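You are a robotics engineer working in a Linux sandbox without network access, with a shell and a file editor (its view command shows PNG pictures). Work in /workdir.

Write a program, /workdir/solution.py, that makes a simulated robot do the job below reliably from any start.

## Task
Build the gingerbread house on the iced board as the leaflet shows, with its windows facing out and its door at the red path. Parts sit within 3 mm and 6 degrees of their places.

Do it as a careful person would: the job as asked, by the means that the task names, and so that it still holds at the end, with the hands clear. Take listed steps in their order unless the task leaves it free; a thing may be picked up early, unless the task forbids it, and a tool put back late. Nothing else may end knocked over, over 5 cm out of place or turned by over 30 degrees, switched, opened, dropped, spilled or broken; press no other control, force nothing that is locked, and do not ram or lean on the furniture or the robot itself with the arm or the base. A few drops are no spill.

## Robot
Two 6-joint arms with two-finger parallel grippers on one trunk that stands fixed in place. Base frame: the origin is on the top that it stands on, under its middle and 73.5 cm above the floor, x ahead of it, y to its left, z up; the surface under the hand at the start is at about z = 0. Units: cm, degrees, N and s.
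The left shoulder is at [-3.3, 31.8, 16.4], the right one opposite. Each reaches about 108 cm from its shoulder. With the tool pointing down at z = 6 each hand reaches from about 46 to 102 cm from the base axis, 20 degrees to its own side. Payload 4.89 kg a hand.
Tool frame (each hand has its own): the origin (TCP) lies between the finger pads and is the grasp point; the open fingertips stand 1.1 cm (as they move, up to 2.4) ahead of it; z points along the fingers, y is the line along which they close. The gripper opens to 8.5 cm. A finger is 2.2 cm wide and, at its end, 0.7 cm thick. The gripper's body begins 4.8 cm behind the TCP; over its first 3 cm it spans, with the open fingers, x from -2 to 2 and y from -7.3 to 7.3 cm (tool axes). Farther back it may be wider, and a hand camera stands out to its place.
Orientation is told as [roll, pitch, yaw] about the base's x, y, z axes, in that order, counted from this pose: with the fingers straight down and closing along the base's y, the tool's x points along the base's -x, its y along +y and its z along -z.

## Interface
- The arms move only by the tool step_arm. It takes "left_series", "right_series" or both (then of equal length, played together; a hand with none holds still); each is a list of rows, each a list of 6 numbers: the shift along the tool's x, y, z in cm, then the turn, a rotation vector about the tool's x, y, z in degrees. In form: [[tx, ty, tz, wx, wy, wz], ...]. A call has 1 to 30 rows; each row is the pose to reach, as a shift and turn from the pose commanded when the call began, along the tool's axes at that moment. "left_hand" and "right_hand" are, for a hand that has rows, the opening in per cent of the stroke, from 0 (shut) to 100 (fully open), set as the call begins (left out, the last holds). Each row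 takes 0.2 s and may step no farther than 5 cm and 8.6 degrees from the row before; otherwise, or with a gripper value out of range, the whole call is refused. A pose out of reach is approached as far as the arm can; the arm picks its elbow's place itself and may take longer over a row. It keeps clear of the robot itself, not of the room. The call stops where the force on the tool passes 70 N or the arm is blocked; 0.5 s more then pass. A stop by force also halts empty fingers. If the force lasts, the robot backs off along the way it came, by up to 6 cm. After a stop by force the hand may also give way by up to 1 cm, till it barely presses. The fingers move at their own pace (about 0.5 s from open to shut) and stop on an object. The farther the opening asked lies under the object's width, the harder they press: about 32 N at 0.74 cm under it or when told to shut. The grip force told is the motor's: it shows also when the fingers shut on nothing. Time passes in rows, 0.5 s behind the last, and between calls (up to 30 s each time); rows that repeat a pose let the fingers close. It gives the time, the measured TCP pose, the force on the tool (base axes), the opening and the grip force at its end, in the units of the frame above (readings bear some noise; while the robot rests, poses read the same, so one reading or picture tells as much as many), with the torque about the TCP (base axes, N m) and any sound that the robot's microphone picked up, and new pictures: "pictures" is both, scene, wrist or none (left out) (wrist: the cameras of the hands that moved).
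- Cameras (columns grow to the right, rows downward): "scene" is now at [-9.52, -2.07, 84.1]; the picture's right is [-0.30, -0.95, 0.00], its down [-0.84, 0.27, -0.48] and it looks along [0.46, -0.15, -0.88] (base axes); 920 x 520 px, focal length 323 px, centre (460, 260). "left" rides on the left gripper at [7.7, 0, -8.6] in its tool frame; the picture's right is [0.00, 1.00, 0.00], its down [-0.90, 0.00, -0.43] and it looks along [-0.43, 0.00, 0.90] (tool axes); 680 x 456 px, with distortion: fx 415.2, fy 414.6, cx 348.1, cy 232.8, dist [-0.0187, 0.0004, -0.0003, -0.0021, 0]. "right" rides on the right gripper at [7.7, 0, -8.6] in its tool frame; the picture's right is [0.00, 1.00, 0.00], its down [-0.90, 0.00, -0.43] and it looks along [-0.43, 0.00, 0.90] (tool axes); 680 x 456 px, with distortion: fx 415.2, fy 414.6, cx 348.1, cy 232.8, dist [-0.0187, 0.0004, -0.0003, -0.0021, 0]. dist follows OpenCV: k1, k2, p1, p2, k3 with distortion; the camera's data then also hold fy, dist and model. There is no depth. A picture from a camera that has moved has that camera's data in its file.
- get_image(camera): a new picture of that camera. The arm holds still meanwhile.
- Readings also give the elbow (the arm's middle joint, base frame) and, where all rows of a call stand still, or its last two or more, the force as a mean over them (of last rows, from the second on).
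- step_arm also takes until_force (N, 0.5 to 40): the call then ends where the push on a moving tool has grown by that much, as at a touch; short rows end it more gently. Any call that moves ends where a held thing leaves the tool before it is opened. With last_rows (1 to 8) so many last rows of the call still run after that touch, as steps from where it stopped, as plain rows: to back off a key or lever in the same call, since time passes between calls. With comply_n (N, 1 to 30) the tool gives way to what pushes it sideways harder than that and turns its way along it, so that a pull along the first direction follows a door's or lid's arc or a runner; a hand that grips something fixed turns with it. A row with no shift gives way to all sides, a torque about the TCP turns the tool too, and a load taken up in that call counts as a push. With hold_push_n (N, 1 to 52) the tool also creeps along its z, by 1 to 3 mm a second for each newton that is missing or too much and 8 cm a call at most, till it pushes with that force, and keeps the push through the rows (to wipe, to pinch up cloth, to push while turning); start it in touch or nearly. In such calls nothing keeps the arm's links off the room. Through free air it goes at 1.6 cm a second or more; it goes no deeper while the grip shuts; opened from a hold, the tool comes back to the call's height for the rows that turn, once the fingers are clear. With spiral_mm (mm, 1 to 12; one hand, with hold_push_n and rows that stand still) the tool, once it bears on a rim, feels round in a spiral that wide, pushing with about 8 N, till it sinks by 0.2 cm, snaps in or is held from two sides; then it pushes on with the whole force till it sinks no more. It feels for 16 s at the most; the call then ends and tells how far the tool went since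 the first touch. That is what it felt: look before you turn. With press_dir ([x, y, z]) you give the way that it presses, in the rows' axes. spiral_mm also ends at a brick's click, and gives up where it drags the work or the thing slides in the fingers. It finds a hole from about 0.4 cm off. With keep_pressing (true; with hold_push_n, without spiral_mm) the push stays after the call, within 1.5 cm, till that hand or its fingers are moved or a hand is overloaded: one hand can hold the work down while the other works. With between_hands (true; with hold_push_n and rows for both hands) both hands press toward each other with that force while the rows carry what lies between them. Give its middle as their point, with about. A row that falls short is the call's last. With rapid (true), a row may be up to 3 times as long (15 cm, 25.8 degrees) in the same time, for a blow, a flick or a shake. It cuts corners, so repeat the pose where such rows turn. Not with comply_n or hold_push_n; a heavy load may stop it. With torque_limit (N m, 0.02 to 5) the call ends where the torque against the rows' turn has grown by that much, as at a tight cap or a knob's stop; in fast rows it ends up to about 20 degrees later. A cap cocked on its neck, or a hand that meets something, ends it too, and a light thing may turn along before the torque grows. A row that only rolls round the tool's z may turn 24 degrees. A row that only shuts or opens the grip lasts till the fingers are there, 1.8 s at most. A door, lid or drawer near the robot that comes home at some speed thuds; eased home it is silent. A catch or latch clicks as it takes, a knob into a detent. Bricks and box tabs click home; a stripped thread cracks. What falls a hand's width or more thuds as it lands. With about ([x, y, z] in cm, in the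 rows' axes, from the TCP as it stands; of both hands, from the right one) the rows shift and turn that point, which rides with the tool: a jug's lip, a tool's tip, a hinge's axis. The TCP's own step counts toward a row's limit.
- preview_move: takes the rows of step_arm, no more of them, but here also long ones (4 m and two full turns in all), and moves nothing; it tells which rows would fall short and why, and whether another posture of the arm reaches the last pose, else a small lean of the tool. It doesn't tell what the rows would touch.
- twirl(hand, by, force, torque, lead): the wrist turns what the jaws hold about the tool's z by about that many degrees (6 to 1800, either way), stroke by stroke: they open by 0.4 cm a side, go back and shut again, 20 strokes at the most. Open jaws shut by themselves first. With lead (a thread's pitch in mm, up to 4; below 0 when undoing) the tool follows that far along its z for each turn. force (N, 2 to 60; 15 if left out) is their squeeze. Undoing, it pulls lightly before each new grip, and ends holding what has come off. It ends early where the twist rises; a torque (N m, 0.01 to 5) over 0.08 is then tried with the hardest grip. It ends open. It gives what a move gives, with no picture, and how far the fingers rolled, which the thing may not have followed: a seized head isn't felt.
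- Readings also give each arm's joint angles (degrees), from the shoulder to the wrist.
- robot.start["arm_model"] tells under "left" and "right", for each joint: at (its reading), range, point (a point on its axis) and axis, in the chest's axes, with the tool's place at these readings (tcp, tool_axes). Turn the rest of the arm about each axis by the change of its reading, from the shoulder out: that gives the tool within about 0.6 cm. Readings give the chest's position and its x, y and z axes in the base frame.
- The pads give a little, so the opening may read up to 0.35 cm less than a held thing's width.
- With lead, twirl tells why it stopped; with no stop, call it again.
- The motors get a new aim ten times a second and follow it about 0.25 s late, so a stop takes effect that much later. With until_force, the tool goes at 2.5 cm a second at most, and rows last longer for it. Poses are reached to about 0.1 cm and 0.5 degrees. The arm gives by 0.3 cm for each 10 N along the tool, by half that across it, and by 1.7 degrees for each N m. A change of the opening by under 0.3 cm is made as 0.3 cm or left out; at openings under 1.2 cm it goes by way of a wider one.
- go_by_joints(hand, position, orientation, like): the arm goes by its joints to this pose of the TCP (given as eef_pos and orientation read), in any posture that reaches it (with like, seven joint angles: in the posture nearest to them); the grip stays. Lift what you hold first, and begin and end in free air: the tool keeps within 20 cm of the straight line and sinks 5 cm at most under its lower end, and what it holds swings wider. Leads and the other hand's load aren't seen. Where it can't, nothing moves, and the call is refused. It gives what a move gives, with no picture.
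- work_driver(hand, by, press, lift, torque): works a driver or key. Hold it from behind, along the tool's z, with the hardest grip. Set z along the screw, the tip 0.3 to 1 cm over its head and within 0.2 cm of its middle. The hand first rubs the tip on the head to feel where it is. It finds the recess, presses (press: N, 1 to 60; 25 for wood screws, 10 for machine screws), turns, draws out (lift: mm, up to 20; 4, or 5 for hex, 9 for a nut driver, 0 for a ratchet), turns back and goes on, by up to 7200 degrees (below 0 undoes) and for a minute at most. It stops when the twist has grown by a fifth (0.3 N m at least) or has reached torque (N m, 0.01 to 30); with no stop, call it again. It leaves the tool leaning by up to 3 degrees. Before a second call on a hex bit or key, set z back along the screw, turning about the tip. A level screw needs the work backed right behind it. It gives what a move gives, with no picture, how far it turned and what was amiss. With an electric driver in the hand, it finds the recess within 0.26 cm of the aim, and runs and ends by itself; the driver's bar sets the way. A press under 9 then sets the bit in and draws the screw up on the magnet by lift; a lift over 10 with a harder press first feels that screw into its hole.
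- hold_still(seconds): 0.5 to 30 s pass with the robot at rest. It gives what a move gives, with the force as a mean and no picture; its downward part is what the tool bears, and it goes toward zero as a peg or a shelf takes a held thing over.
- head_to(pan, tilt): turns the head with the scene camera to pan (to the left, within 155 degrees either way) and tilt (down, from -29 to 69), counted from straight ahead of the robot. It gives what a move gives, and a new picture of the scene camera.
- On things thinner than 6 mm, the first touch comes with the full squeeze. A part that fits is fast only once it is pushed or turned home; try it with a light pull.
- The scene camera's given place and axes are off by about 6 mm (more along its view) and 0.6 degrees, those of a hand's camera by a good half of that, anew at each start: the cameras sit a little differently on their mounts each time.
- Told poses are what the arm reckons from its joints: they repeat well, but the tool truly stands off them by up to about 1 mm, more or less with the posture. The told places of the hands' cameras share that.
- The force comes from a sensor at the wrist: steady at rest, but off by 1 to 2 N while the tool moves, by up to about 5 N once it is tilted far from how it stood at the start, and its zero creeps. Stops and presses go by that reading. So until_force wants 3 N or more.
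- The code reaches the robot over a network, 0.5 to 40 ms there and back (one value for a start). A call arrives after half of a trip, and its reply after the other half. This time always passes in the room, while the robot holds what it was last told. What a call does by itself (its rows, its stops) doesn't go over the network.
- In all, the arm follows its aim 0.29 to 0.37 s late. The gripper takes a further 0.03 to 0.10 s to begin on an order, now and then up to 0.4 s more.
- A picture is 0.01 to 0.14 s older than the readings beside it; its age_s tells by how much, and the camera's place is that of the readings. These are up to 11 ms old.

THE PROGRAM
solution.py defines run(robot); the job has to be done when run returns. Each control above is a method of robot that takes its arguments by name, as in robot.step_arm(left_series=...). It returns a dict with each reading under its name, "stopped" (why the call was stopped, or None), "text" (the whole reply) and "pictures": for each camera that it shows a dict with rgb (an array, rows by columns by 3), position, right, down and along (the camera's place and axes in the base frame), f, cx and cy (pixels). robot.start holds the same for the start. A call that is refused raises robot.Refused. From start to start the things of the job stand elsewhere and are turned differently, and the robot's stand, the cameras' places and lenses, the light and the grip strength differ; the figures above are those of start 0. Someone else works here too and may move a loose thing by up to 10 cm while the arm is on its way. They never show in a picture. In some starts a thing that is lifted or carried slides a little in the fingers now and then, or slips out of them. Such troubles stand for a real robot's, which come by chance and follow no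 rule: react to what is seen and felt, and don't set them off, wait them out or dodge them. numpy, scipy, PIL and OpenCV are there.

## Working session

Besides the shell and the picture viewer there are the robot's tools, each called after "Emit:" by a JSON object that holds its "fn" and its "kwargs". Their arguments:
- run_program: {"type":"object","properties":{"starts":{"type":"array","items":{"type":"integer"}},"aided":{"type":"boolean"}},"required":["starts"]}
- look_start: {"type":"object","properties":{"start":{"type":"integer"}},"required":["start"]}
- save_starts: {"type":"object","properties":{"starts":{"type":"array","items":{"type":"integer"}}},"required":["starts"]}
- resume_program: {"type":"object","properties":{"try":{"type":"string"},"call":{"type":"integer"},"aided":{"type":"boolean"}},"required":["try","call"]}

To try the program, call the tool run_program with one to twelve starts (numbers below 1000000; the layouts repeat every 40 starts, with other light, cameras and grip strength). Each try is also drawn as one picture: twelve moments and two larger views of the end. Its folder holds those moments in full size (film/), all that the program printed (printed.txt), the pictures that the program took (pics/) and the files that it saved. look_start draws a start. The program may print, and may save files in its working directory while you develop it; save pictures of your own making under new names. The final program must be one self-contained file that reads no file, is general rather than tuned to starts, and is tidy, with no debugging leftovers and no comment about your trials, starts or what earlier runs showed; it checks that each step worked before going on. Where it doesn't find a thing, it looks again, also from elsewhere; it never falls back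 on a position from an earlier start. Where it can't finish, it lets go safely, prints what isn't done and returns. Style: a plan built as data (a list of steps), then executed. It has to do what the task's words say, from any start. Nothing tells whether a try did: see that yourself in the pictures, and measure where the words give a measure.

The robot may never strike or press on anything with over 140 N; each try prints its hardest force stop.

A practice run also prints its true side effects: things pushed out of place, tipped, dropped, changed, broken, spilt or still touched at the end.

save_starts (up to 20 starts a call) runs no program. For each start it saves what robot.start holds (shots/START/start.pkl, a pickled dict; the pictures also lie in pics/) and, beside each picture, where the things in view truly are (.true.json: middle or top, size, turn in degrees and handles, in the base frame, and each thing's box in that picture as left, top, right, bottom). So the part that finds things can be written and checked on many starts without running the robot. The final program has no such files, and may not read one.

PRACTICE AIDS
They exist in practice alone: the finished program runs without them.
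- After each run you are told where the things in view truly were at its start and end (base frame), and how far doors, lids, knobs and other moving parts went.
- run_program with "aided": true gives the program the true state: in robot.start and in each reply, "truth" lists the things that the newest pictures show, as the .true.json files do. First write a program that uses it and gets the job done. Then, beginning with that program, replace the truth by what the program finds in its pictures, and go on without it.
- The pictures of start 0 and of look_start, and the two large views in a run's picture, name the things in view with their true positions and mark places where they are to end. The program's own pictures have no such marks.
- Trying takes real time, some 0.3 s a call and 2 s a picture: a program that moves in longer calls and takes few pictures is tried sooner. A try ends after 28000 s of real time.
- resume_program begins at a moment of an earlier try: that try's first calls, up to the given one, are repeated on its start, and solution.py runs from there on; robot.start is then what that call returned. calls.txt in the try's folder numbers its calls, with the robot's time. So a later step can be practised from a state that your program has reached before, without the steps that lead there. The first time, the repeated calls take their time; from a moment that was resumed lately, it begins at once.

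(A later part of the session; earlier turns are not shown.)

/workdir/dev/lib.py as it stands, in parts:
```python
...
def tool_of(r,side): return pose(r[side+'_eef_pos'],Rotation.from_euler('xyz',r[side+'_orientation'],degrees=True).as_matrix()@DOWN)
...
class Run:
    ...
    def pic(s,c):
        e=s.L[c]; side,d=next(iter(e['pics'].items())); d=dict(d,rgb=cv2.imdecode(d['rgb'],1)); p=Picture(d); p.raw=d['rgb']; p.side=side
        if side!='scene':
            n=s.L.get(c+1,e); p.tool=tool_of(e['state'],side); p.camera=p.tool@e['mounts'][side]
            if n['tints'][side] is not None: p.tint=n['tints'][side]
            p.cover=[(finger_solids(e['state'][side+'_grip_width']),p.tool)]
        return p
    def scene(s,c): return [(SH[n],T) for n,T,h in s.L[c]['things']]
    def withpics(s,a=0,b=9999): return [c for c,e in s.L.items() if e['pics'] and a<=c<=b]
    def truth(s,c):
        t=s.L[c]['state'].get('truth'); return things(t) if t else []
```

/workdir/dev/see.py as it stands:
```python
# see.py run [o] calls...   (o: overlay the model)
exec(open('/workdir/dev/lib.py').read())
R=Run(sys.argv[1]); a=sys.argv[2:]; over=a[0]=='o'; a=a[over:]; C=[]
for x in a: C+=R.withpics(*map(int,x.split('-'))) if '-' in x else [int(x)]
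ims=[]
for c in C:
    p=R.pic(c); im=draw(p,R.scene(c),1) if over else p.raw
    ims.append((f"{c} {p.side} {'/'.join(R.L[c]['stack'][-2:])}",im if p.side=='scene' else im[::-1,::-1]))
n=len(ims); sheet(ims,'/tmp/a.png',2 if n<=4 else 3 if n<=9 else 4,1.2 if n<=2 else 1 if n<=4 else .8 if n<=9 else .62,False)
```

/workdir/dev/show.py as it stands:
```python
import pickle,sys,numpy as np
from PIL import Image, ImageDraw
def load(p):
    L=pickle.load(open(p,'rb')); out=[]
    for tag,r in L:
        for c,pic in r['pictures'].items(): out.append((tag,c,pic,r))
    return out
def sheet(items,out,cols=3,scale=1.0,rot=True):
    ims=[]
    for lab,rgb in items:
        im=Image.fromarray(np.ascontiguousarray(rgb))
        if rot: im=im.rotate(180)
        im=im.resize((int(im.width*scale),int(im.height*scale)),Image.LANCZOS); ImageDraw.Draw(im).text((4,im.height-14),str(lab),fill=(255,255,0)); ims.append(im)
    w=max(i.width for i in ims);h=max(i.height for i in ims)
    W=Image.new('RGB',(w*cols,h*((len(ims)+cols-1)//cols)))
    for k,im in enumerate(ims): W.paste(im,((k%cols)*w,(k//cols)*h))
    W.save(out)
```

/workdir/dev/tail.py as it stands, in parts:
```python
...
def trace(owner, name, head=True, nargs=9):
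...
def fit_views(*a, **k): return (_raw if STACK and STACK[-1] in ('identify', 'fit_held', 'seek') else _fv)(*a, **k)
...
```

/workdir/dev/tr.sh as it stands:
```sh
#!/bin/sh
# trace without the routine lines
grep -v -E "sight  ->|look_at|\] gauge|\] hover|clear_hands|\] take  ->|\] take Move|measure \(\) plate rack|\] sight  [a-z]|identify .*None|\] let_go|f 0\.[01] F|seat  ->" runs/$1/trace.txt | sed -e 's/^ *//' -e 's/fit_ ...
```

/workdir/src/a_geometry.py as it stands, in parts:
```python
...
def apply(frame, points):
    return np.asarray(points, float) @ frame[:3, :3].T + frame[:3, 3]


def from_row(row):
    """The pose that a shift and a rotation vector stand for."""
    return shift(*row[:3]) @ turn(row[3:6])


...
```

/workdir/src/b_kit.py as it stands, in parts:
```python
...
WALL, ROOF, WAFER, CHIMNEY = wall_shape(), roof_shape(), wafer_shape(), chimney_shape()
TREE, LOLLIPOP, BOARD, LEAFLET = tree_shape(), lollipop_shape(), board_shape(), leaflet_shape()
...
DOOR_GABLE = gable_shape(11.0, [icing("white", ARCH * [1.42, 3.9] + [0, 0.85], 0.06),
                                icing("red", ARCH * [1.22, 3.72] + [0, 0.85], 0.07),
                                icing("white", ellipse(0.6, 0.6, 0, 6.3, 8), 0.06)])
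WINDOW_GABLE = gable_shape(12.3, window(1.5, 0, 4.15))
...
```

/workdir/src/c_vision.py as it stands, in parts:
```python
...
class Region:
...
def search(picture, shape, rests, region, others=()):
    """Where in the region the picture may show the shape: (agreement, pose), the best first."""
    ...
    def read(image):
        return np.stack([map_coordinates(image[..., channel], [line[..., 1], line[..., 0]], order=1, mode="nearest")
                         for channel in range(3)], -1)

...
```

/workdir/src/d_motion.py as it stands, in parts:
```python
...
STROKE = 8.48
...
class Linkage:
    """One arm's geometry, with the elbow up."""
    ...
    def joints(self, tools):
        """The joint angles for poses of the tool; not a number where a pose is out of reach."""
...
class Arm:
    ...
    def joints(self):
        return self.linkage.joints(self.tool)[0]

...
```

```bash
cd /workdir && cat > dev/ev.py <<'EOF'
# slips and slides as the truth shows them
import re,sys
for run in sys.argv[1:]:
    print('==',run); last=None; step=''; prev=None
    for l in open(f'/workdir/runs/{run}/trace.txt'):
        l=l.strip()
        if '] do ' in l: step=l.split('] do ')[1]
        if '] take Move' in l: last=None; took=l[:12]
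        if 'SOUND' in l or 'SETBACK' in l and 'no way to reach' not in l or 'stopped' in l and 'force on' not in l or 'left the tool' in l or 'REACH' in l:
            k=l.split(']',1)[1]
            if k!=prev: print('   ',step,re.sub(' +',' ',l)[:170])
            prev=k
        m=re.search(r'TRUE held off \(tool\) \[(.*?)\]',l)
        if m:
            v=[float(x) for x in m[1].split()]
            if last and max(abs(a-b) for a,b in zip(v,last))>.3 and max(map(abs,v))>max(map(abs,last)): print('   ',step,'took',took,re.sub(' +',' ',l).replace('held off (tool)','')[:150])
            last=v
EOF
python dev/ev.py 014_start{1,4,5,6,8,10,13,17,20} | cut -c1-190
```

```text
== 014_start1
    window gable took [69 215s] ta [82 251s] TRUE  [-0.02 0.02 0.27] yaw 90.0 tilt 1 vs <38.91,-11.04,9.32 h90.0 t0.5>
    door gable took [88 269s] ta [98 293s] TRUE  [-0.14 0.04 0.57] yaw -90.0 tilt 1 vs <30.99,-11.07,8.97 h-90.1 t0.3>
    left tree [260 657s] SETBACK in seat the tree does not go in
    lollipop took [338 841s] t [348 868s] TRUE  [-0.22 0.01 0.32] yaw -142.0 tilt 9 vs <29.21,-19.57,7.90 h-165.2 t0.1>
== 014_start4
    door gable took [88 259s] ta [97 281s] TRUE  [ 0.05 -0.02 0.54] yaw -91.0 tilt 0 vs <30.41,-11.54,11.84 h-91.0 t0.2>
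    right roof [150 416s] . right w 1.56 f 11.6 F [-0.7, -2.1, 0.1] z 11.25 OUT OF REACH
    right roof [155 424s] . right w 1.56 f 11.7 F [-1.1, -1.9, 0.1] z 11.33 OUT OF REACH
    right roof [160 431s] . right w 1.56 f 11.5 F [-0.6, -1.1, -1.2] z 11.38 OUT OF REACH
    right roof [165 438s] . right w 1.56 f 11.1 F [-0.5, -1.5, -1.0] z 11.47 OUT OF REACH
    right roof [180 461s] . right w 1.56 f 11.4 F [-0.9, -3.1, 1.6] z 11.33 OUT OF REACH
    right roof [185 468s] . right w 1.53 f 11.5 F [-0.9, -1.4, -1.2] z 11.3 OUT OF REACH
    right roof [187 471s] SETBACK in seat the roof does not go in
    left tree took [261 649s] t [271 678s] TRUE  [-0.03 -0.01 -0.37] yaw -90.0 tilt 9 vs <30.04,-2.51,3.54 h-90.4 t0.5>
    left tree took [261 649s] t [274 689s] TRUE  [-0.03 -0.02 -0.75] yaw -90.0 tilt 9 vs <30.05,-2.87,3.19 h-90.5 t7.2>
    left tree [282 713s] SETBACK in sits the tree is not on the board
    left tree took [282 713s] t [294 751s] TRUE  [-0.14 0.07 -0.26] yaw -91.0 tilt 3 vs <29.91,-2.97,2.96 h-90.7 t7.2>
    right tree [319 792s] SETBACK in do gave up on the right tree
== 014_start5
    left wall [13 67s] . left w 8.51 f 0.1 F [-0.5, 1.8, -1.2] z 73.57 OUT OF REACH
    left wall took [30 136s] ta [39 160s] TRUE  [-0.05 0.04 0.38] yaw 174.0 tilt 1 vs <35.66,-6.72,3.58 h173.6 t0.3>
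    door gable took [82 278s] ta [92 302s] TRUE  [-0.07 0.02 0.61] yaw -96.0 tilt 0 vs <31.38,-9.96,8.91 h-96.5 t0.3>
    left tree [175 558s] . left w 8.51 f 0.1 F [-2.6, 1.6, -1.0] z 66.38 OUT OF REACH
    left tree [175 558s] SETBACK in take the left arm was stopped on its way
    lollipop [217 670s] SETBACK in do gave up on the lollipop
== 014_start6
    left roof [111 348s] SETBACK in take the hand touched something on its way to the roof
    left roof [126 395s] . left w 8.51 f 0.1 F [0.8, 1.9, -1.6] z 46.31 OUT OF REACH
    left roof [126 395s] SETBACK in seat the left arm was stopped on its way
    left roof took [131 410s] t [139 434s] TRUE  [ 0.29 -0.02 -0.48] yaw 88.0 tilt 41 vs <40.67,-9.98,12.43 h88.4 t40.3>
    right roof [152 469s] SETBACK in take the hand touched something on its way to the roof
    right roof [159 480s] . right w 1.03 f 0.0 F [0.3, -0.9, -1.2] z 5.37 stopped in row 5 (right hand): the held thing left the tool; the comma
    right roof [159 480s] SETBACK in gauge the roof slipped out of the fingers
    chimney [210 625s] . right w 8.51 f 0.0 F [1.3, 0.6, 1.8] z 50.82 OUT OF REACH
    chimney [210 625s] SETBACK in seat the right arm was stopped on its way
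    chimney [210 625s] SETBACK in lay_down found no free way for the left arm
    chimney [210 625s] SETBACK in do gave up on the chimney
    chimney [210 625s] SETBACK in lay_down found no free way for the left arm
== 014_start8
    left wall [43 167s] SETBACK in seat found no free way for the right arm
    right roof took [167 504s] t [177 536s] TRUE  [ 0.12 -0.02 0.57] yaw -91.0 tilt 41 vs <38.64,-43.91,12.20 h-92.0 t40.1>
    right roof [192 568s] . right w 0.95 f 0.4 F [-1.0, 0.4, 2.8] z 12.39 stopped in row 6 (right hand): the held thing left the tool; the comma
    right roof took [167 504s] t [193 569s] TRUE  [0.39 0.11 0.5 ] yaw -90.0 tilt 40 vs <38.73,-41.21,8.73 h-92.4 t40.3>
    right roof [193 569s] SETBACK in gauge the roof slipped out of the fingers
    right roof [287 1101s] SETBACK in do gave up on the right roof
== 014_start10
    window gable took [68 245s] ta [79 274s] TRUE  [ 0.08 -0.04 -1.11] yaw 92.0 tilt 1 vs <40.19,-11.37,8.94 h91.6 t0.4>
    right roof [131 422s] SETBACK in take the hand touched something on its way to the roof
    right roof [196 536s] SETBACK in seat the roof does not go in
    right roof [202 555s] . right w 2.95 f 0.0 F [-0.8, 1.9, -1.1] z 6.93 OUT OF REACH
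    left tree took [255 690s] t [265 719s] TRUE  [-0.02 0. -0.33] yaw -88.0 tilt 8 vs <31.59,-2.85,3.57 h-87.7 t0.3>
    right tree took [273 742s] t [287 784s] TRUE  [-0.33 -0.01 0.64] yaw -89.0 tilt 1 vs <39.58,-21.12,4.26 h-88.6 t5.2>
    lollipop took [301 830s] t [309 851s] TRUE  [-0.49 -0.06 0.98] yaw 4.0 tilt 87 vs <31.03,-32.50,3.16 h-0.3 t85.2>
    lollipop took [312 856s] t [321 882s] TRUE  [-0.21 -0.01 0.29] yaw 169.0 tilt 33 vs <31.55,-23.79,18.74 h155.3 t31.0>
    lollipop took [355 941s] t [364 960s] TRUE  [-0.45 0.02 0.58] yaw -149.0 tilt 6 vs <30.72,-20.18,10.82 h-163.6 t0.5>
== 014_start13
    right roof [142 443s] . right w 0.95 f 0.0 F [-1.8, -1.2, 0.0] z 33.15 stopped in row 25 (right hand): the held thing left the tool; the comm
    right roof [142 443s] SOUND heard: thud
    right roof took [132 414s] t [142 443s] TRUE  [-27.54 4.15 8.92] yaw 86.0 tilt 40 vs <19.13,-16.12,30.19 h-40.1 t28.8>
    right roof [142 443s] SETBACK in hover the right arm was stopped on its way
    right roof [246 997s] SETBACK in do gave up on the right roof
== 014_start17
    left roof [171 453s] SETBACK in seat the roof does not go in
    left roof [175 467s] . right w 1.51 f 18.9 F [0.5, 0.9, 0.5] z 3.65 OUT OF REACH
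    right roof [258 621s] SETBACK in seat the roof does not go in
    left tree took [399 905s] t [410 932s] TRUE  [ 0.58 -0.02 -1.47] yaw -89.0 tilt 1 vs <25.94,-1.93,3.72 h-88.9 t1.2>
    left tree [422 963s] SETBACK in sits the tree is not on the board
    left tree [423 968s] SOUND heard: thud, thud, thud, thud
    left tree took [422 963s] t [430 983s] TRUE  [ 0.53 -0.01 -1.53] yaw -89.0 tilt 2 vs <26.05,-1.97,6.66 h-89.3 t0.9>
    left tree [443 1022s] SETBACK in sits the tree is not on the board
    left tree [443 1022s] SETBACK in do gave up on the left tree
== 014_start20
    window gable took [61 202s] ta [74 237s] TRUE  [ 0.07 -0.02 0.91] yaw 92.0 tilt 2 vs <44.34,-9.44,9.67 h91.5 t0.9>
    right roof took [117 354s] t [133 406s] TRUE  [ 0.03 -0.04 0.32] yaw -89.0 tilt 40 vs <40.33,-14.88,10.23 h-89.0 t39.5>
    ridge wafer [138 418s] SETBACK in take found no free way for the left arm
    ridge wafer [138 418s] SETBACK in do gave up on the ridge wafer
```

```bash
cd /workdir && cat > dev/st.py <<'EOF'
exec(open('/workdir/dev/lib.py').read())
R=Run(sys.argv[1])
for c in map(int,sys.argv[2:]):
    e=R.L[c]; s=e['state']; side=e['side']
    print(c,e['stack'],e['args'],side,'pos',s[side+'_eef_pos'],s[side+'_orientation'],'J',s[side+'_joint angles'], 'mine',Linkage(side).joints(tool_of(s,side))[0].round(0))
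    for l in s['text'].split('\n'):
        if 'reach' in l or 'stopped' in l: print('    ',l[:400])
EOF
python dev/st.py 014_start5 12 13 174 175; python dev/st.py 014_start6 125 126 209 210; python dev/st.py 014_start4 149 150; python dev/st.py 014_start10 202;  python dev/st.py 014_start17 175; python dev/st.py 014_start20 136 137 138
```

```text
12 ['do'] {'left_hand': 100.0, 'pictures': 'none'} left pos [12.88, -19.25, 55.91] [-17.6, -14.0, -39.9] J [67.2, 7.9, 0.0, 57.5, 85.7, 80.6, 26.8] mine [67.  8. 58. 86. 81. 27.]
13 ['do'] {'left_hand': 100.0, 'pictures': 'none'} left pos [-6.81, -11.59, 73.57] [34.6, -16.5, -178.2] J [81.5, 3.5, 0.0, 40.5, 78.2, 72.6, -86.2] mine [ 81.   4.  40.  78.  73. -86.]
     left hand out of reach, approached as far as the arm can: row 19 (row 19: the arm would meet the robot's body; short by 1.0 cm and 4.0 degrees)
174 ['do', 'seat'] {'pictures': 'wrist'} left pos [29.96, -5.2, 24.16] [0.5, -44.9, -30.4] J [57.1, -1.1, 0.0, 129.3, 169.7, 108.9, 19.6] mine [ 57.  -1. 129. 170. 109.  20.]
175 ['do', 'take'] {'pictures': 'none'} left pos [17.96, 12.17, 66.38] [-45.3, -26.5, 1.6] J [-14.4, -45.4, 0.0, 77.9, 45.8, 40.3, -17.8] mine [-14. -45.  78.  47.  41. -17.]
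     left hand out of reach, approached as far as the arm can: row 25 (row 25: the arm can't take that pose from this posture; short by 1.6 cm and 5.0 degrees)
125 ['do', 'seat', 'hover'] {'pictures': 'wrist'} right pos [40.74, -10.18, 12.56] [11.2, -38.1, -108.8] J [40.3, 20.4, 0.0, 100.6, 92.5, 118.6, 152.5] mine [ 40.  20. 101.  93. 119. 153.]
126 ['do', 'seat'] {'left_hand': 100.0, 'pictures': 'none'} left pos [23.37, -4.85, 46.31] [-22.2, -27.3, -9.0] J [55.5, -17.2, 0.0, 102.0, 119.4, 92.7, 40.2] mine [ 55. -17. 102. 119.  93.  40.]
     left hand out of reach, approached as far as the arm can: row 30 (row 30: the arm would meet the robot's body; short by 3.6 cm and 4.0 degrees)
209 ['do', 'seat'] {'right_hand': 100.0, 'pictures': 'none'} right pos [37.0, -36.94, 48.03] [19.1, -24.5, -34.2] J [-33.0, -45.2, 0.0, 107.4, 87.0, 71.4, 1.2] mine [-33. -45. 107.  87.  71.   1.]
210 ['do', 'seat'] {'right_hand': 100.0, 'pictures': 'wrist'} right pos [21.28, -18.51, 50.82] [25.5, -39.9, -1.1] J [-3.8, -62.3, 0.0, 112.4, 88.9, 62.8, -2.3] mine [nan nan nan nan nan nan]
     right hand out of reach, approached as far as the arm can: row 8 (row 8: the arm can't take that pose from this posture; short by 1.1 cm and 2.0 degrees)
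149 ['do', 'seat'] {'pictures': 'none'} right pos [34.07, -17.7, 11.45] [11.0, -56.0, 64.5] J [-22.9, -23.6, 0.0, 159.0, 119.9, 34.7, -101.4] mine [ -23.  -24.  159.  120.   35. -101.]
150 ['do', 'seat', 'lower'] {'until_force': 6, 'pictures': 'none'} right pos [34.08, -17.74, 11.25] [10.2, -56.0, 65.7] J [-22.8, -22.8, 0.0, 159.0, 120.4, 34.9, -102.2] mine [ -23.  -23.  159.  120.   35. -102.]
     right hand out of reach, approached as far as the arm can: row 8 (row 8: the arm would meet the robot's body; short by 0.3 cm and 0.0 degrees)
202 ['do', 'clear_hands', 'lay_down', 'let_go'] {'pictures': 'wrist'} right pos [2.26, -20.19, 6.93] [-4.6, 19.0, -5.8] J [44.4, -36.6, 0.0, 154.0, 101.5, 78.6, 47.9] mine [ 44. -37. 154. 101.  79.  48.]
     right hand out of reach, approached as far as the arm can: row 4 (row 4: the arm would meet the robot's body; short by 1.4 cm and 0.0 degrees)
175 ['do', 'clear_hands', 'lay_down', 'lower'] {'until_force': 6, 'pictures': 'none'} right pos [-3.04, -21.08, 3.65] [-2.3, 1.5, 75.8] J [80.1, -27.4, 0.0, 159.0, 130.0, 92.1, 4.3] mine [ 80. -27. 159. 130.  92.   4.]
     right hand out of reach, approached as far as the arm can: row 8 (row 8: the arm would meet the robot's body; short by 0.3 cm and 0.0 degrees)
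136 ['do', 'seat', 'let_go'] {'left_hand': 34.90566037735849, 'pictures': 'none'} left pos [40.57, -14.89, 10.79] [38.4, -8.7, 12.8] J [54.5, 50.1, 0.0, 52.4, 68.2, 110.4, 76.7] mine [ 54.  50.  52.  68. 110.  77.]
137 ['do', 'seat', 'let_go'] {'pictures': 'wrist'} left pos [40.68, -19.61, 16.55] [38.4, -8.7, 12.8] J [56.3, 58.4, 0.0, 28.3, 51.8, 109.4, 78.3] mine [ 56.  58.  28.  52. 109.  78.]
138 ['do', 'seat'] {'pictures': 'wrist'} right pos [49.43, -0.29, 36.28] [0.0, -15.0, -120.3] J [33.7, 22.9, 0.0, 57.7, 67.0, 96.5, 154.7] mine [ 34.  23.  58.  67.  97. 155.]
```

```bash
cd /workdir && dev/tr.sh 014_start23 170 | sed -n '/\[86 /,$p' | head -24; python dev/see.py 014_start23 o 49 51 73 74 79 83 84 86 88
```

```text
[86 262s] Fit([-0.05 -0.01 0.02 -0.01 -0.07 0.08] share 0.44 n533) 
[86 262s] board -> <34.67,-10.11,-0.03 h-84.5 t0.2> 
[86 262s] Fit([-0.02 0.23 0.04 6.18 0.63 0.3 ] share 0.33 n127) 
[86 262s] wall -> None 
[87 265s] Fit([-0.2 0.12 -0.08 0.07 -0.29 0.03] share 0.48 n446) 
[87 265s] board -> <34.47,-9.99,-0.11 h-84.5 t0.1> 
[87 265s] Fit([-0. -0.24 -0.21 5.15 -0.26 0.21] share 0.03 n65) 
[87 265s] wall -> None 
[87 265s] SETBACK in sits the wall is not on the board
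[87 265s] SETBACK in choose found no way to reach the wall
[87 265s] SETBACK in choose found no way to reach the wall
[87 265s] SETBACK in choose found no way to reach the wall
[87 265s] SETBACK in choose found no way to reach the wall
[87 265s] SETBACK in choose found no way to reach the wall
[87 265s] SETBACK in choose found no way to reach the wall
[87 265s] SETBACK in do gave up on the right wall
[87 265s] withdraw Traceback (most recent call last):
  File "/workdir/dev/see.py", line 7, in <module>
    p=R.pic(c); im=draw(p,R.scene(c),1) if over else p.raw
  File "<string>", line 43, in pic
StopIteration
```

View /tmp/a.png

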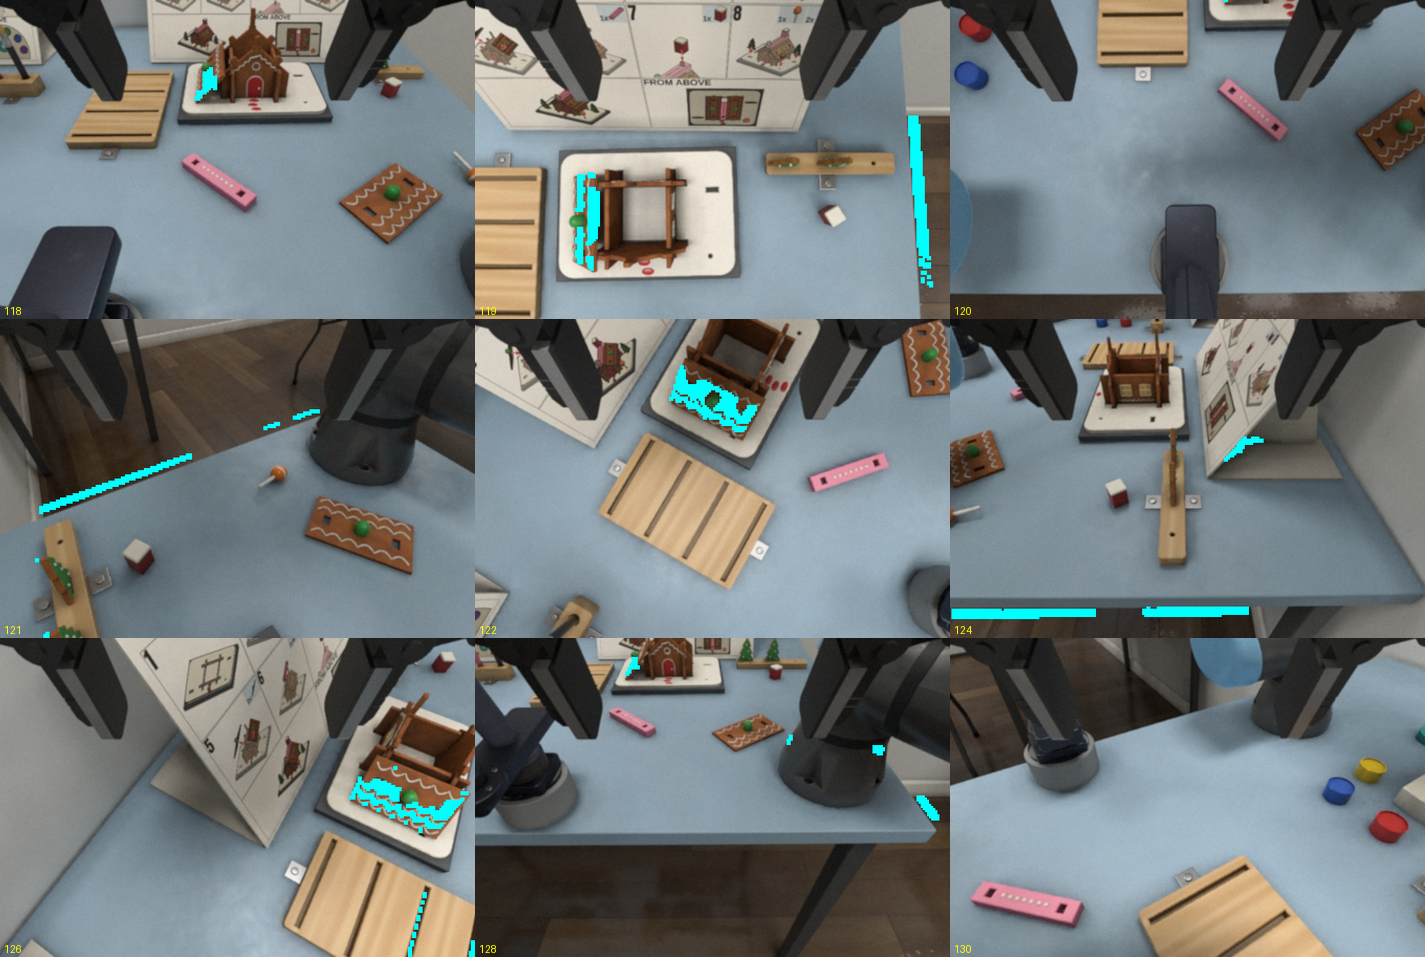

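```bash
cd /workdir && sed -i 's/^ims=\[\]/C=[c for c in C if R.L[c]["pics"]]; ims=[]/' dev/see.py && python dev/see.py 014_start23 o 27-28 36-41 49 51 73 74 79 83 84 86 87
```

```text
(no output)
```

View /tmp/a.png

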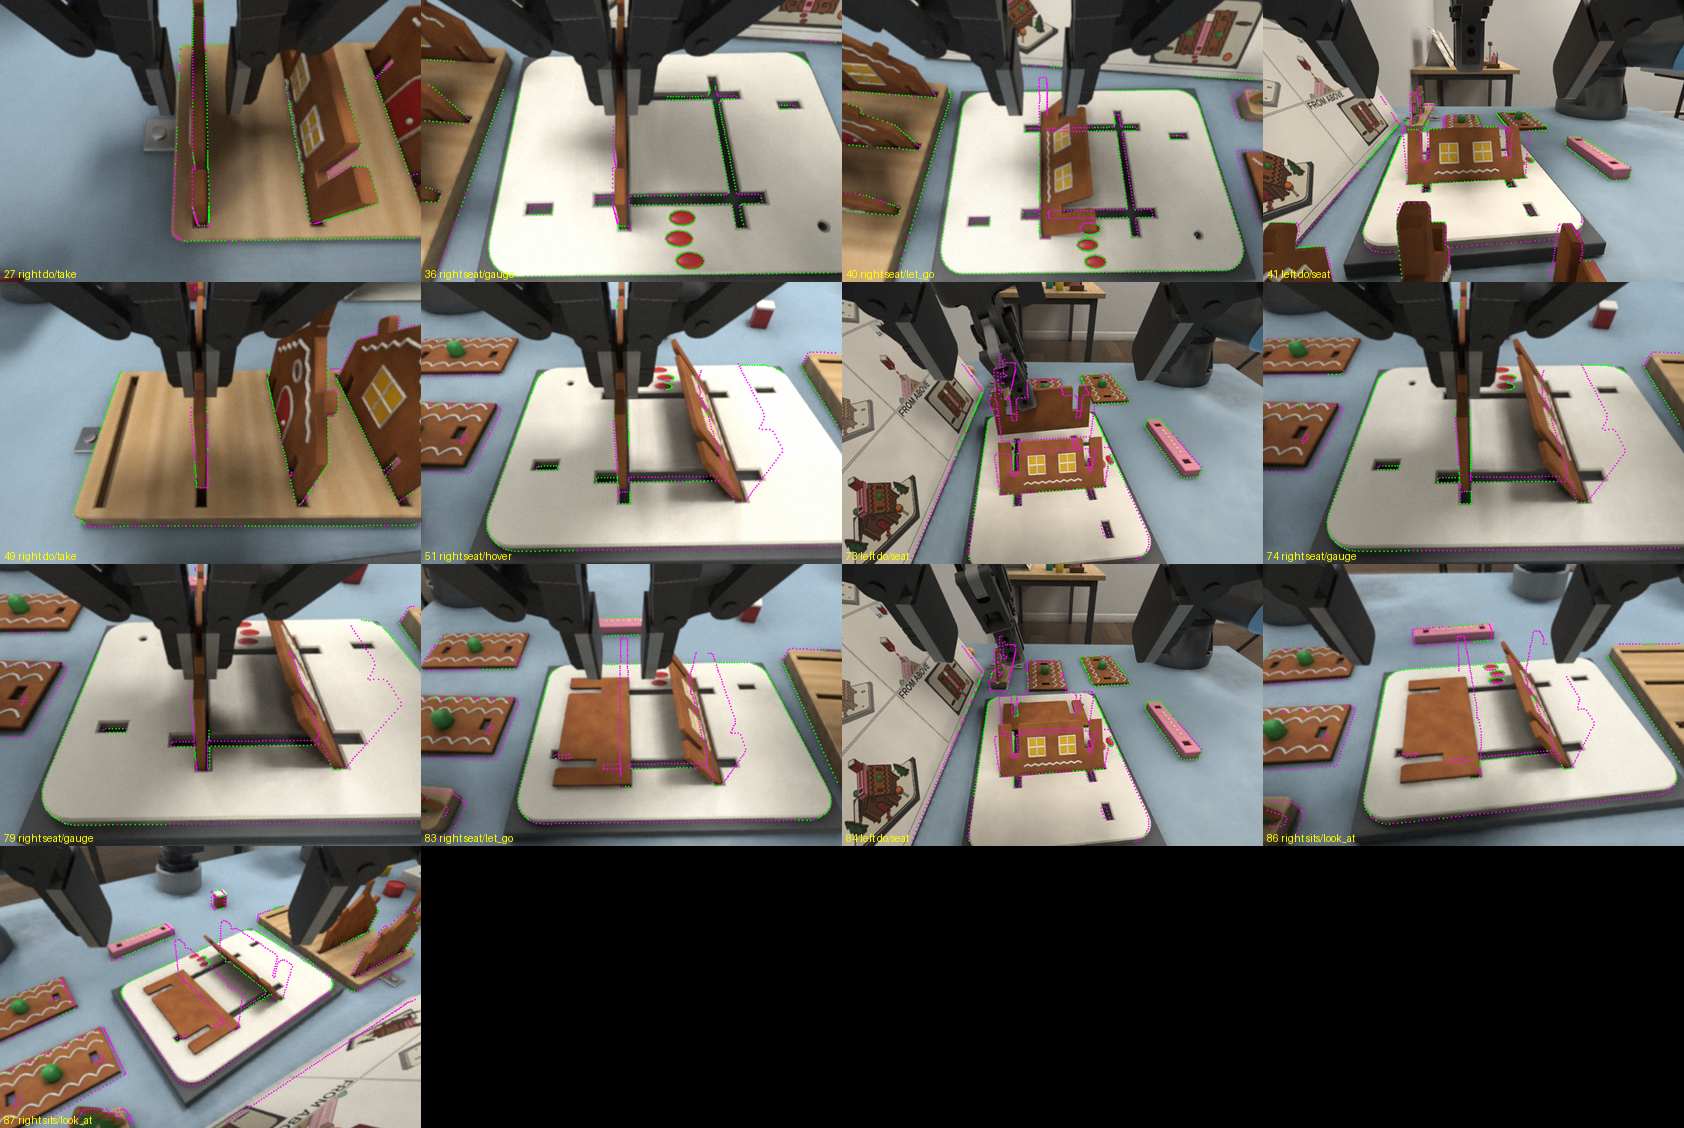

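```bash
cd /workdir && dev/tr.sh 014_start23 170 | sed -n '/do left wall/,/do right wall/p' | sed -n '/choose/,$p' | tail -32; cat > dev/tw.py <<'EOF'
exec(open('/workdir/dev/lib.py').read())
R=Run(sys.argv[1])
for c in range(int(sys.argv[3]),int(sys.argv[4])+1):
    e=R.L[c]; s=e['state']; side=e['side']
    print(c,e['stack'][-1:],side,s[side+'_eef_pos'],'w',s[side+'_grip_width'],'f',s[side+'_finger_force'],s[side+'_contact_force'],[(t['centre'],t['yaw'],t['tilt']) for t in R.truth(c) if sys.argv[2] in t['name']])
EOF
python dev/tw.py 014_start23 wall 36 41; python dev/tw.py 014_start23 wall 80 84; python dev/tw.py 014_start0 wall 37 42
```

```text
[26 109s] wall -> <23.68,11.51,0.28 h-90.0 t0.4> 
[27 112s] Fit([-0.02 0.02 0.04 0.11 0. 0.09] share 0.68 n490) 
[27 112s] Fit([-0. -0.03 0. -0.04 -0.02 0.08] share 0.58 n218) 
[27 112s] wall -> <23.65,11.48,0.33 h-89.8 t0.5> 
[30 116s] . right w 0.4 f 35.0 F [-0.3, -0.2, 0.2] z 6.54 
[31 118s] TRUE [-0.05 0.13 -0.03] yaw -89.0 tilt 0 vs <23.65,11.46,3.57 h-89.4 t0.6>
[31 118s] fit_held -> ([ 0.01 0. 0.29 -0.02 -5.27 0.02] 0.72) 
[31 118s] seat right wall board <-3.60,-0.00,1.40 h-90.0 t0.0> 0.70
[32 123s] TRUE [ 0.27 0.02 -0.32] yaw -174.0 tilt 6 vs <34.34,-6.51,6.56 h-174.4 t0.2>
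[32 123s] fit_held -> ([-0.1 -0.02 -0.23 0. 5.85 0. ] 0.83) 
[32 123s] Fit([-0.02 -0. -0. 0.07 -0.05 -0.02] share 0.84 n569) 
[32 123s] board -> <34.66,-10.09,0.01 h-84.4 t0.1> 
[33 125s] TRUE [ 0.09 0.03 -0.22] yaw -174.0 tilt 0 vs <34.29,-6.50,3.58 h-174.4 t0.3>
[33 125s] fit_held -> ([-0.02 0.02 0.1 -0. 0.22 0.01] 0.82) 
[33 125s] Fit([-0. 0.01 -0.02 -0.1 0. -0.01] share 0.87 n564) 
[33 125s] board -> <34.66,-10.08,-0.01 h-84.4 t0.0> 
[33 125s] lookout -> <34.47,4.31,13.72 h90.0 t45.0> 
[35 135s] Fit([-0.01 0.09 0.04 -0.04 -0.02 0.22] share 0.68 n190) 
[35 135s] board -> <34.65,-9.99,0.02 h-84.2 t0.1> 
[36 136s] TRUE [ 0.09 0.03 -0.22] yaw -174.0 tilt 0 vs <34.29,-6.50,3.58 h-174.4 t0.3>
[36 136s] fit_held -> ([ 0.08 0.01 -0.2 0.01 -0.46 0.02] 0.92) 
[37 137s] TRUE [0.05 0.06 0.09] yaw -174.0 tilt 0 vs <34.26,-6.46,3.59 h-174.4 t0.1>
[38 142s] . right w 0.4 f 34.8 F [-0.3, -0.2, 0.9] z 7.54 
[38 142s] TRUE [0.05 0.03 0.07] yaw -174.0 tilt 0 vs <34.36,-6.53,1.47 h-174.4 t0.2>
[38 142s] lower right wall <34.31,-6.49,1.38 h-174.4 t0.0> [-0. 0. 1.] .. -> 0.09 
[41 147s] Fit([-0.03 0.09 0.05 -0.03 -0.04 0.14] share 0.54 n282) 
[41 147s] board -> <34.63,-9.98,0.03 h-84.3 t0.1> 
[41 147s] sits wall ( )
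[41 147s] Fit([-0.07 -0.01 0.01 0.47 -0.19 -0.26] share 0.43 n226) 
[41 147s] measure ( ) wall -> <34.24,-6.50,1.39 h-174.7 t0.5> 
[41 147s] sits -> True 
[41 147s] do right wall
36 ['gauge'] right [34.25, -6.54, 9.85] w 0.4 f 34.9 [0.1, 0.2, 0.1] [([34.2, -6.5, 6.8], -174.0, 0), ([29.5, 11.5, 3.4], -90.0, 0)]
37 ['seat'] right [34.29, -6.45, 9.66] w 0.4 f 35.0 [-0.8, -0.5, -0.5] [([34.2, -6.4, 6.5], -174.0, 0), ([29.5, 11.5, 3.4], -90.0, 0)]
38 ['lower'] right [34.38, -6.52, 7.54] w 0.4 f 34.8 [-0.3, -0.2, 0.9] [([34.3, -6.5, 4.4], -174.0, 0), ([29.5, 11.5, 3.4], -90.0, 0)]
39 ['let_go'] right [34.35, -6.53, 7.47] w 2.0 f 0.1 [-0.3, -0.4, 0.3] [([34.3, -6.9, 4.4], -174.0, 8), ([29.5, 11.5, 3.4], -90.0, 0)]
40 ['let_go'] right [34.34, -6.55, 15.02] w 2.0 f 0.1 [-0.2, 0.0, -0.1] [([34.5, -7.9, 4.0], -174.0, 35), ([29.5, 11.5, 3.4], -90.0, 0)]
41 ['seat'] left [34.43, 4.34, 13.66] w 8.53 f 0.1 [-0.7, 3.7, -0.2] [([34.5, -7.9, 4.0], -174.0, 35), ([29.5, 11.5, 3.4], -90.0, 0)]
80 ['seat'] right [37.28, -13.44, 8.28] w 0.4 f 35.2 [0.1, -0.2, -1.5] [([34.5, -7.9, 4.0], -174.0, 35), ([35.0, -13.6, 5.1], 5.0, 1)]
81 ['lower'] right [37.3, -13.47, 7.66] w 0.4 f 35.2 [-0.8, -0.8, 1.4] [([34.5, -7.9, 4.0], -174.0, 35), ([35.0, -13.6, 4.4], 5.0, 0)]
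82 ['let_go'] right [37.28, -13.47, 7.56] w 2.0 f 0.1 [0.0, -1.0, -0.1] [([34.5, -7.9, 4.0], -174.0, 35), ([35.1, -14.0, 4.4], 6.0, 8)]
83 ['let_go'] right [39.18, -13.34, 14.8] w 2.0 f 0.1 [-0.2, -0.3, -0.8] [([34.5, -7.9, 4.0], -174.0, 35), ([35.3, -16.2, 2.3], 6.0, 90)]
84 ['seat'] left [35.31, 1.58, 20.7] w 8.53 f 0.1 [-0.4, 2.9, 0.2] [([34.5, -7.9, 4.0], -174.0, 35), ([35.3, -16.2, 2.3], 6.0, 90)]
37 ['gauge'] right [38.09, -11.61, 9.83] w 0.44 f 28.7 [-0.1, 0.2, -0.7] [([38.1, -11.6, 6.5], 180.0, 0), ([34.5, 6.5, 3.4], -90.0, 0)]
38 ['seat'] right [38.14, -11.72, 9.91] w 0.44 f 28.6 [-0.2, 0.5, -0.9] [([38.1, -11.8, 6.6], 180.0, 0), ([34.5, 6.5, 3.4], -90.0, 0)]
39 ['lower'] right [38.12, -11.68, 7.77] w 0.44 f 28.8 [0.4, -0.2, 0.4] [([38.1, -11.7, 4.5], 180.0, 1), ([34.5, 6.5, 3.4], -90.0, 0)]
40 ['let_go'] right [38.04, -11.66, 7.66] w 2.0 f 0.0 [-0.3, 0.4, -0.1] [([38.1, -11.7, 4.4], 180.0, 0), ([34.5, 6.5, 3.4], -90.0, 0)]
41 ['let_go'] right [38.02, -11.68, 15.23] w 2.0 f 0.1 [-0.2, 0.4, -0.9] [([38.1, -11.7, 4.4], 180.0, 0), ([34.5, 6.5, 3.4], -90.0, 0)]
42 ['seat'] left [38.14, -0.76, 14.21] w 8.52 f 0.0 [-1.4, 2.1, -0.3] [([38.1, -11.7, 4.4], 180.0, 0), ([34.5, 6.5, 3.4], -90.0, 0)]
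```

```bash
cd /workdir && python - <<'EOF'
exec(open('/workdir/dev/lib.py').read())
ims=[]
for run,c in (('014_start23',36),('014_start23',40),('014_start0',37),('014_start0',41)):
    R=Run(run); c=R.withpics(c)[0]; p=R.pic(c); ims.append((f'{run} {c}',cv2.resize(p.raw[::-1,::-1][120:456,170:590],None,fx=2,fy=2,interpolation=cv2.INTER_CUBIC)))
sheet(ims,'/tmp/a.png',2,1,False)
EOF
```

```text
(no output)
```

View /tmp/a.png

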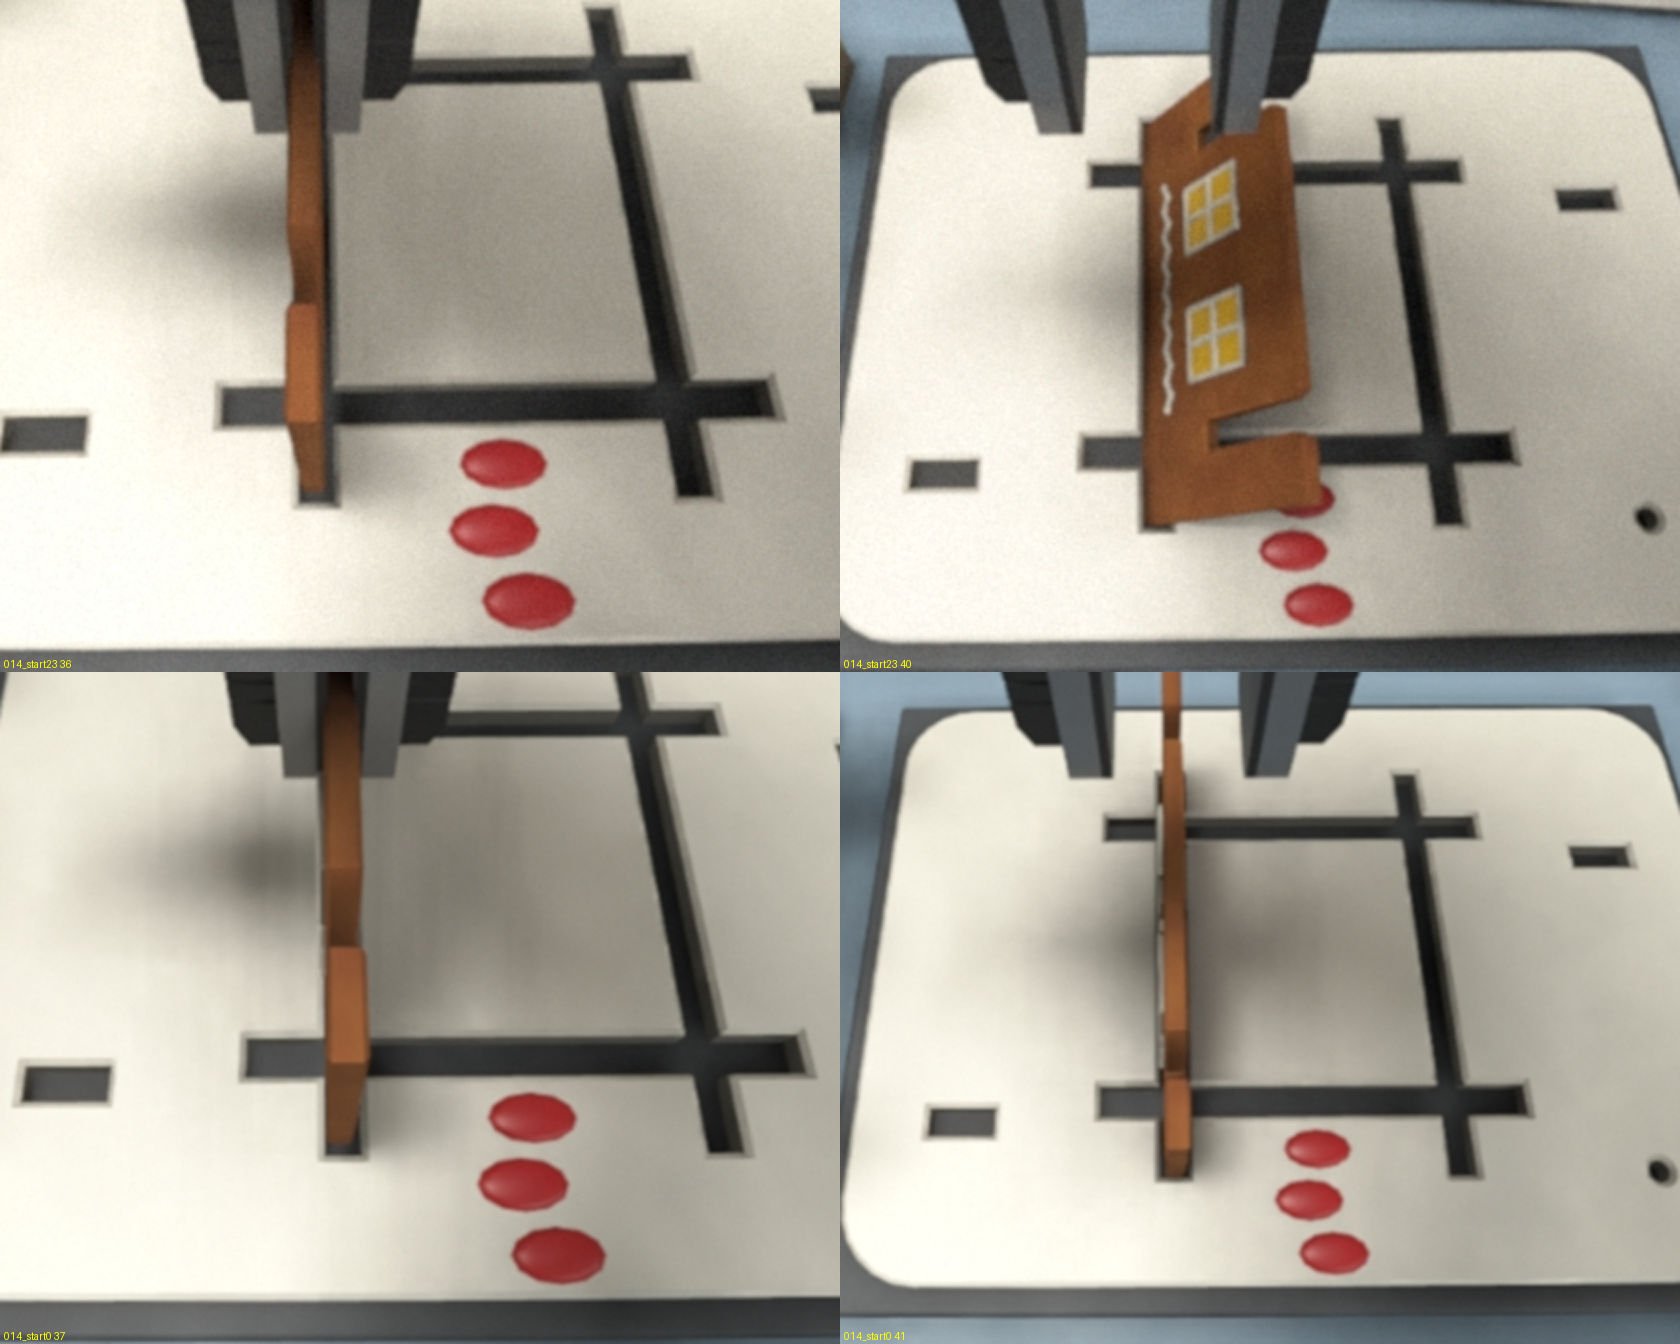

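```bash
cd /workdir && cat > dev/th.py <<'EOF'
exec(open('/workdir/dev/lib.py').read())
for run in sys.argv[1:]:
    R=Run(run); out=[]
    for c in R.withpics():
        e=R.L[c]; p=None
        if not e['stack'] or e['side'] is None: continue
        w=e['state'][e['side']+'_grip_width']; f=e['state'][e['side']+'_finger_force']
        if w>3 or e['stack'][-1] not in('take','let_go','gauge'): continue
        tool=tool_of(e['state'],e['side']); sc=R.scene(c)
        i=min(range(len(sc)),key=lambda i: np.linalg.norm(apply(sc[i][1],(0,0,5))-apply(tool,(0,0,5)))+99*(sc[i][0] not in(WALL,DOOR_GABLE,WINDOW_GABLE,TREE)))
        sh,T=sc[i]
        if abs(T[:3,1]@tool[:3,1])<.98 or np.linalg.norm(apply(T,(0,0,5))-apply(tool,(0,0,5)))>9: continue
        p=R.pic(c); oth=[(s.solids,t) for j,(s,t) in enumerate(sc) if j!=i]
        fit=fit_views(sh,[p],lambda r:[(T@from_row(r[:6])@np.diag([1,1+r[6],1,1]),p.camera)],(.1,.2,.05,3,.3,1,.3),.4,oth)
        out.append(f"{c}{e['stack'][-1][0]}{'*' if f>3 else ''}:{.6*(1+fit.values[6]):.2f}"+(f'(w{w} f{f:.0f})' if f>3 and e['stack'][-1]=='take' else '')+('\n   ' if e['stack'][-1]=='let_go' else ''))
        if len(out)>22: break
    print(run,'\n   ',' '.join(out))
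EOF
python dev/th.py 014_start23 014_start0 014_start1 014_start17
```

```text
014_start23 
    25t:0.71 26t:0.67 27t:0.67 31t*:0.47(w0.4 f34) 36g*:0.38 40l:0.53
    43t:0.66 44t:0.57 45t:0.69 49t*:0.48(w0.4 f35) 56g*:0.55 60l:0.49
    64t:0.52 65t:0.44 66t:0.46 70t*:0.50(w0.4 f35) 74g*:0.50 79g*:0.43 83l:0.67
   
014_start0 
    27t:0.69 28t:0.69 29t:0.69 33t*:0.54(w0.44 f29) 37g*:0.46 41l:0.55
    44t:0.59 45t:0.60 46t:0.59 50t*:0.56(w0.48 f28) 55g*:0.50
014_start1 
    30t:0.68 31t:0.63 32t:0.60 36t*:0.58(w0.56 f12) 41g*:0.56 46g*:0.57 50l:0.62
    54t:0.62 55t:0.60 56t:0.59 60t*:0.64(w0.56 f10) 64g*:0.58 68l:0.61
    71t:0.63 72t:0.61 73t:0.60 77t*:0.63(w0.56 f11) 82g*:0.61 87l:0.67
    90t:0.61 91t:0.68 92t:0.67 96t*:0.57(w0.56 f10)
014_start17 
    35t:0.74 36t:0.69 37t:0.68 41t*:0.56(w0.49 f31) 46g*:0.50 50l:0.64
    53t:0.59 54t:0.59 55t:0.61 59t*:0.55(w0.49 f31) 63g*:0.52 67l:0.54
    70t:0.60 71t:0.67 72t:0.70 76t*:0.52(w0.43 f31) 81g*:0.52 86l:0.55
    90t:0.72 91t:0.67 92t:0.70 96t*:0.51(w0.49 f32) 101g*:0.47
```

```bash
cd /workdir && cat > dev/gr.py <<'EOF'
exec(open('/workdir/dev/lib.py').read())
for run in sys.argv[1:]:
    R=Run(run); out=[]
    for c,e in R.L.items():
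        side=e['side']
        if side and e['stack'][-1:]==['take'] and side+'_hand' in e['args'] and e['args'].get('pictures')=='none':
            s=e['state']; ask=e['args'][side+'_hand']*STROKE/100
            if s[side+'_finger_force']>0.5 or ask<1.2: out.append(f"{side[0]}{ask:.2f}:{s[side+'_grip_width']}/{s[side+'_finger_force']:.0f}")
    print(run[4:],' '.join(out))
EOF
python dev/gr.py $(ls runs | grep -E '^01[34]')
```

```text
start0 l0.25:0.56/12 r0.25:0.56/13 r0.25:0.48/29 r0.25:0.52/30 r1.06:1.56/18 r1.06:1.56/18 r1.06:1.56/14 r1.06:1.56/18 r1.96:1.92/1 r1.06:1.52/15 r1.06:1.56/18 r1.06:1.52/17 r1.06:1.56/18
start1 
start10 r0.25:0.58/14 r0.25:0.58/13 r0.25:0.58/13 r0.25:0.58/13 l1.06:1.55/17 l1.06:1.55/17
start11 r0.25:0.53/24 r0.25:0.49/23 r0.25:0.53/24 r0.25:0.53/24 r1.06:1.52/15 r1.06:1.56/15 l2.12:2.2/2 r1.76:1.94/6 r0.25:0.57/24 r0.25:0.57/25 r1.60:2.09/14
start15 r0.25:0.48/32 r0.25:0.48/32 r0.25:0.48/32 r0.25:0.48/31 r1.06:1.53/19
start3 
start6 
start8 r0.25:0.48/30 r0.25:0.48/11 r0.25:0.54/13 r0.25:0.61/12 r0.25:0.54/12 r1.06:1.56/15 r1.06:1.53/14 r1.06:1.56/15 r1.06:1.56/15 r1.06:1.56/14 r1.06:1.56/14 r1.06:1.56/15 r1.06:1.56/15 r1.06:1.56/14 l2.12:2.21/1 l2.10:2.18/2 r1.76:1.97/5 r0.25:0.51/31 r0.25:0.61/13 r0.25:0.61/12
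start0 r0.25:0.44/29 r0.25:0.48/29
start1 l0.25:0.56/12 r0.25:0.56/10 r0.25:0.56/11 r0.25:0.56/11 r1.06:1.56/13 r1.06:1.52/14 r2.10:2.16/2 r1.76:1.92/4 r0.25:0.6/10 r0.25:0.6/11 r0.25:0.6/11 r1.60:2.08/12
start10 r0.25:0.58/15 r0.25:0.58/12 r0.25:0.58/13 r0.25:0.58/13 l1.06:1.55/16 r1.06:1.55/15 r1.06:1.51/16 r2.12:2.2/2 r1.76:1.91/4 r0.25:0.47/34 r0.25:0.61/14 l1.60:2.23/21 r1.60:2.05/14 r1.60:2.05/16
start13 l0.25:0.54/14 r0.25:0.54/13 r0.25:0.54/12 r0.25:0.54/13 l1.06:1.56/17 r1.06:1.53/16
start17 r0.25:0.49/31 r0.25:0.49/31 r0.25:0.49/31 r0.25:0.49/31 r1.06:1.51/19 r1.06:1.51/18 r1.06:1.51/18 r1.06:1.51/18 r1.06:1.51/17 r2.12:2.16/2 r1.76:1.92/5 r0.25:0.57/29 r1.30:1.27/2 r0.25:0.51/30
start20 r0.25:0.52/22 r0.25:0.52/22 r0.25:0.52/21 r0.25:0.56/22 r1.06:1.52/13 l1.06:1.56/13
start23 r0.25:0.4/35 r0.25:0.4/35 r0.25:0.4/35
start3 l0.25:0.45/33 r0.25:0.48/33
start4 r0.25:0.54/8 r0.25:0.54/9 r0.25:0.54/9 r0.25:0.54/9 l1.06:1.56/14 r1.06:1.56/11 r1.06:1.56/11 l2.12:2.21/1 l2.10:2.18/2 r1.76:1.97/3 r1.72:1.9/4 r0.25:0.51/24 r0.25:0.61/24
start5 r0.25:0.58/10 r0.25:0.58/10 r0.25:0.58/10 r0.25:0.58/10 l1.06:1.57/12 l1.06:1.57/12 l2.10:2.18/2 r1.76:1.95/4 r1.72:1.92/5 r0.25:0.61/10 r0.25:0.61/10
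start6 l0.25:0.39/41 r0.25:0.39/42 r0.25:0.39/41 r0.25:0.44/41 r1.06:1.52/24 r1.06:1.52/21 r1.06:1.52/24 r1.06:1.52/22 r2.12:2.16/2 l1.76:1.91/6
start8 l0.25:0.48/30 r0.25:0.48/12 r0.25:0.54/12 r0.25:0.61/12 r0.25:0.61/12 r1.06:1.56/15 r1.06:1.56/15
```

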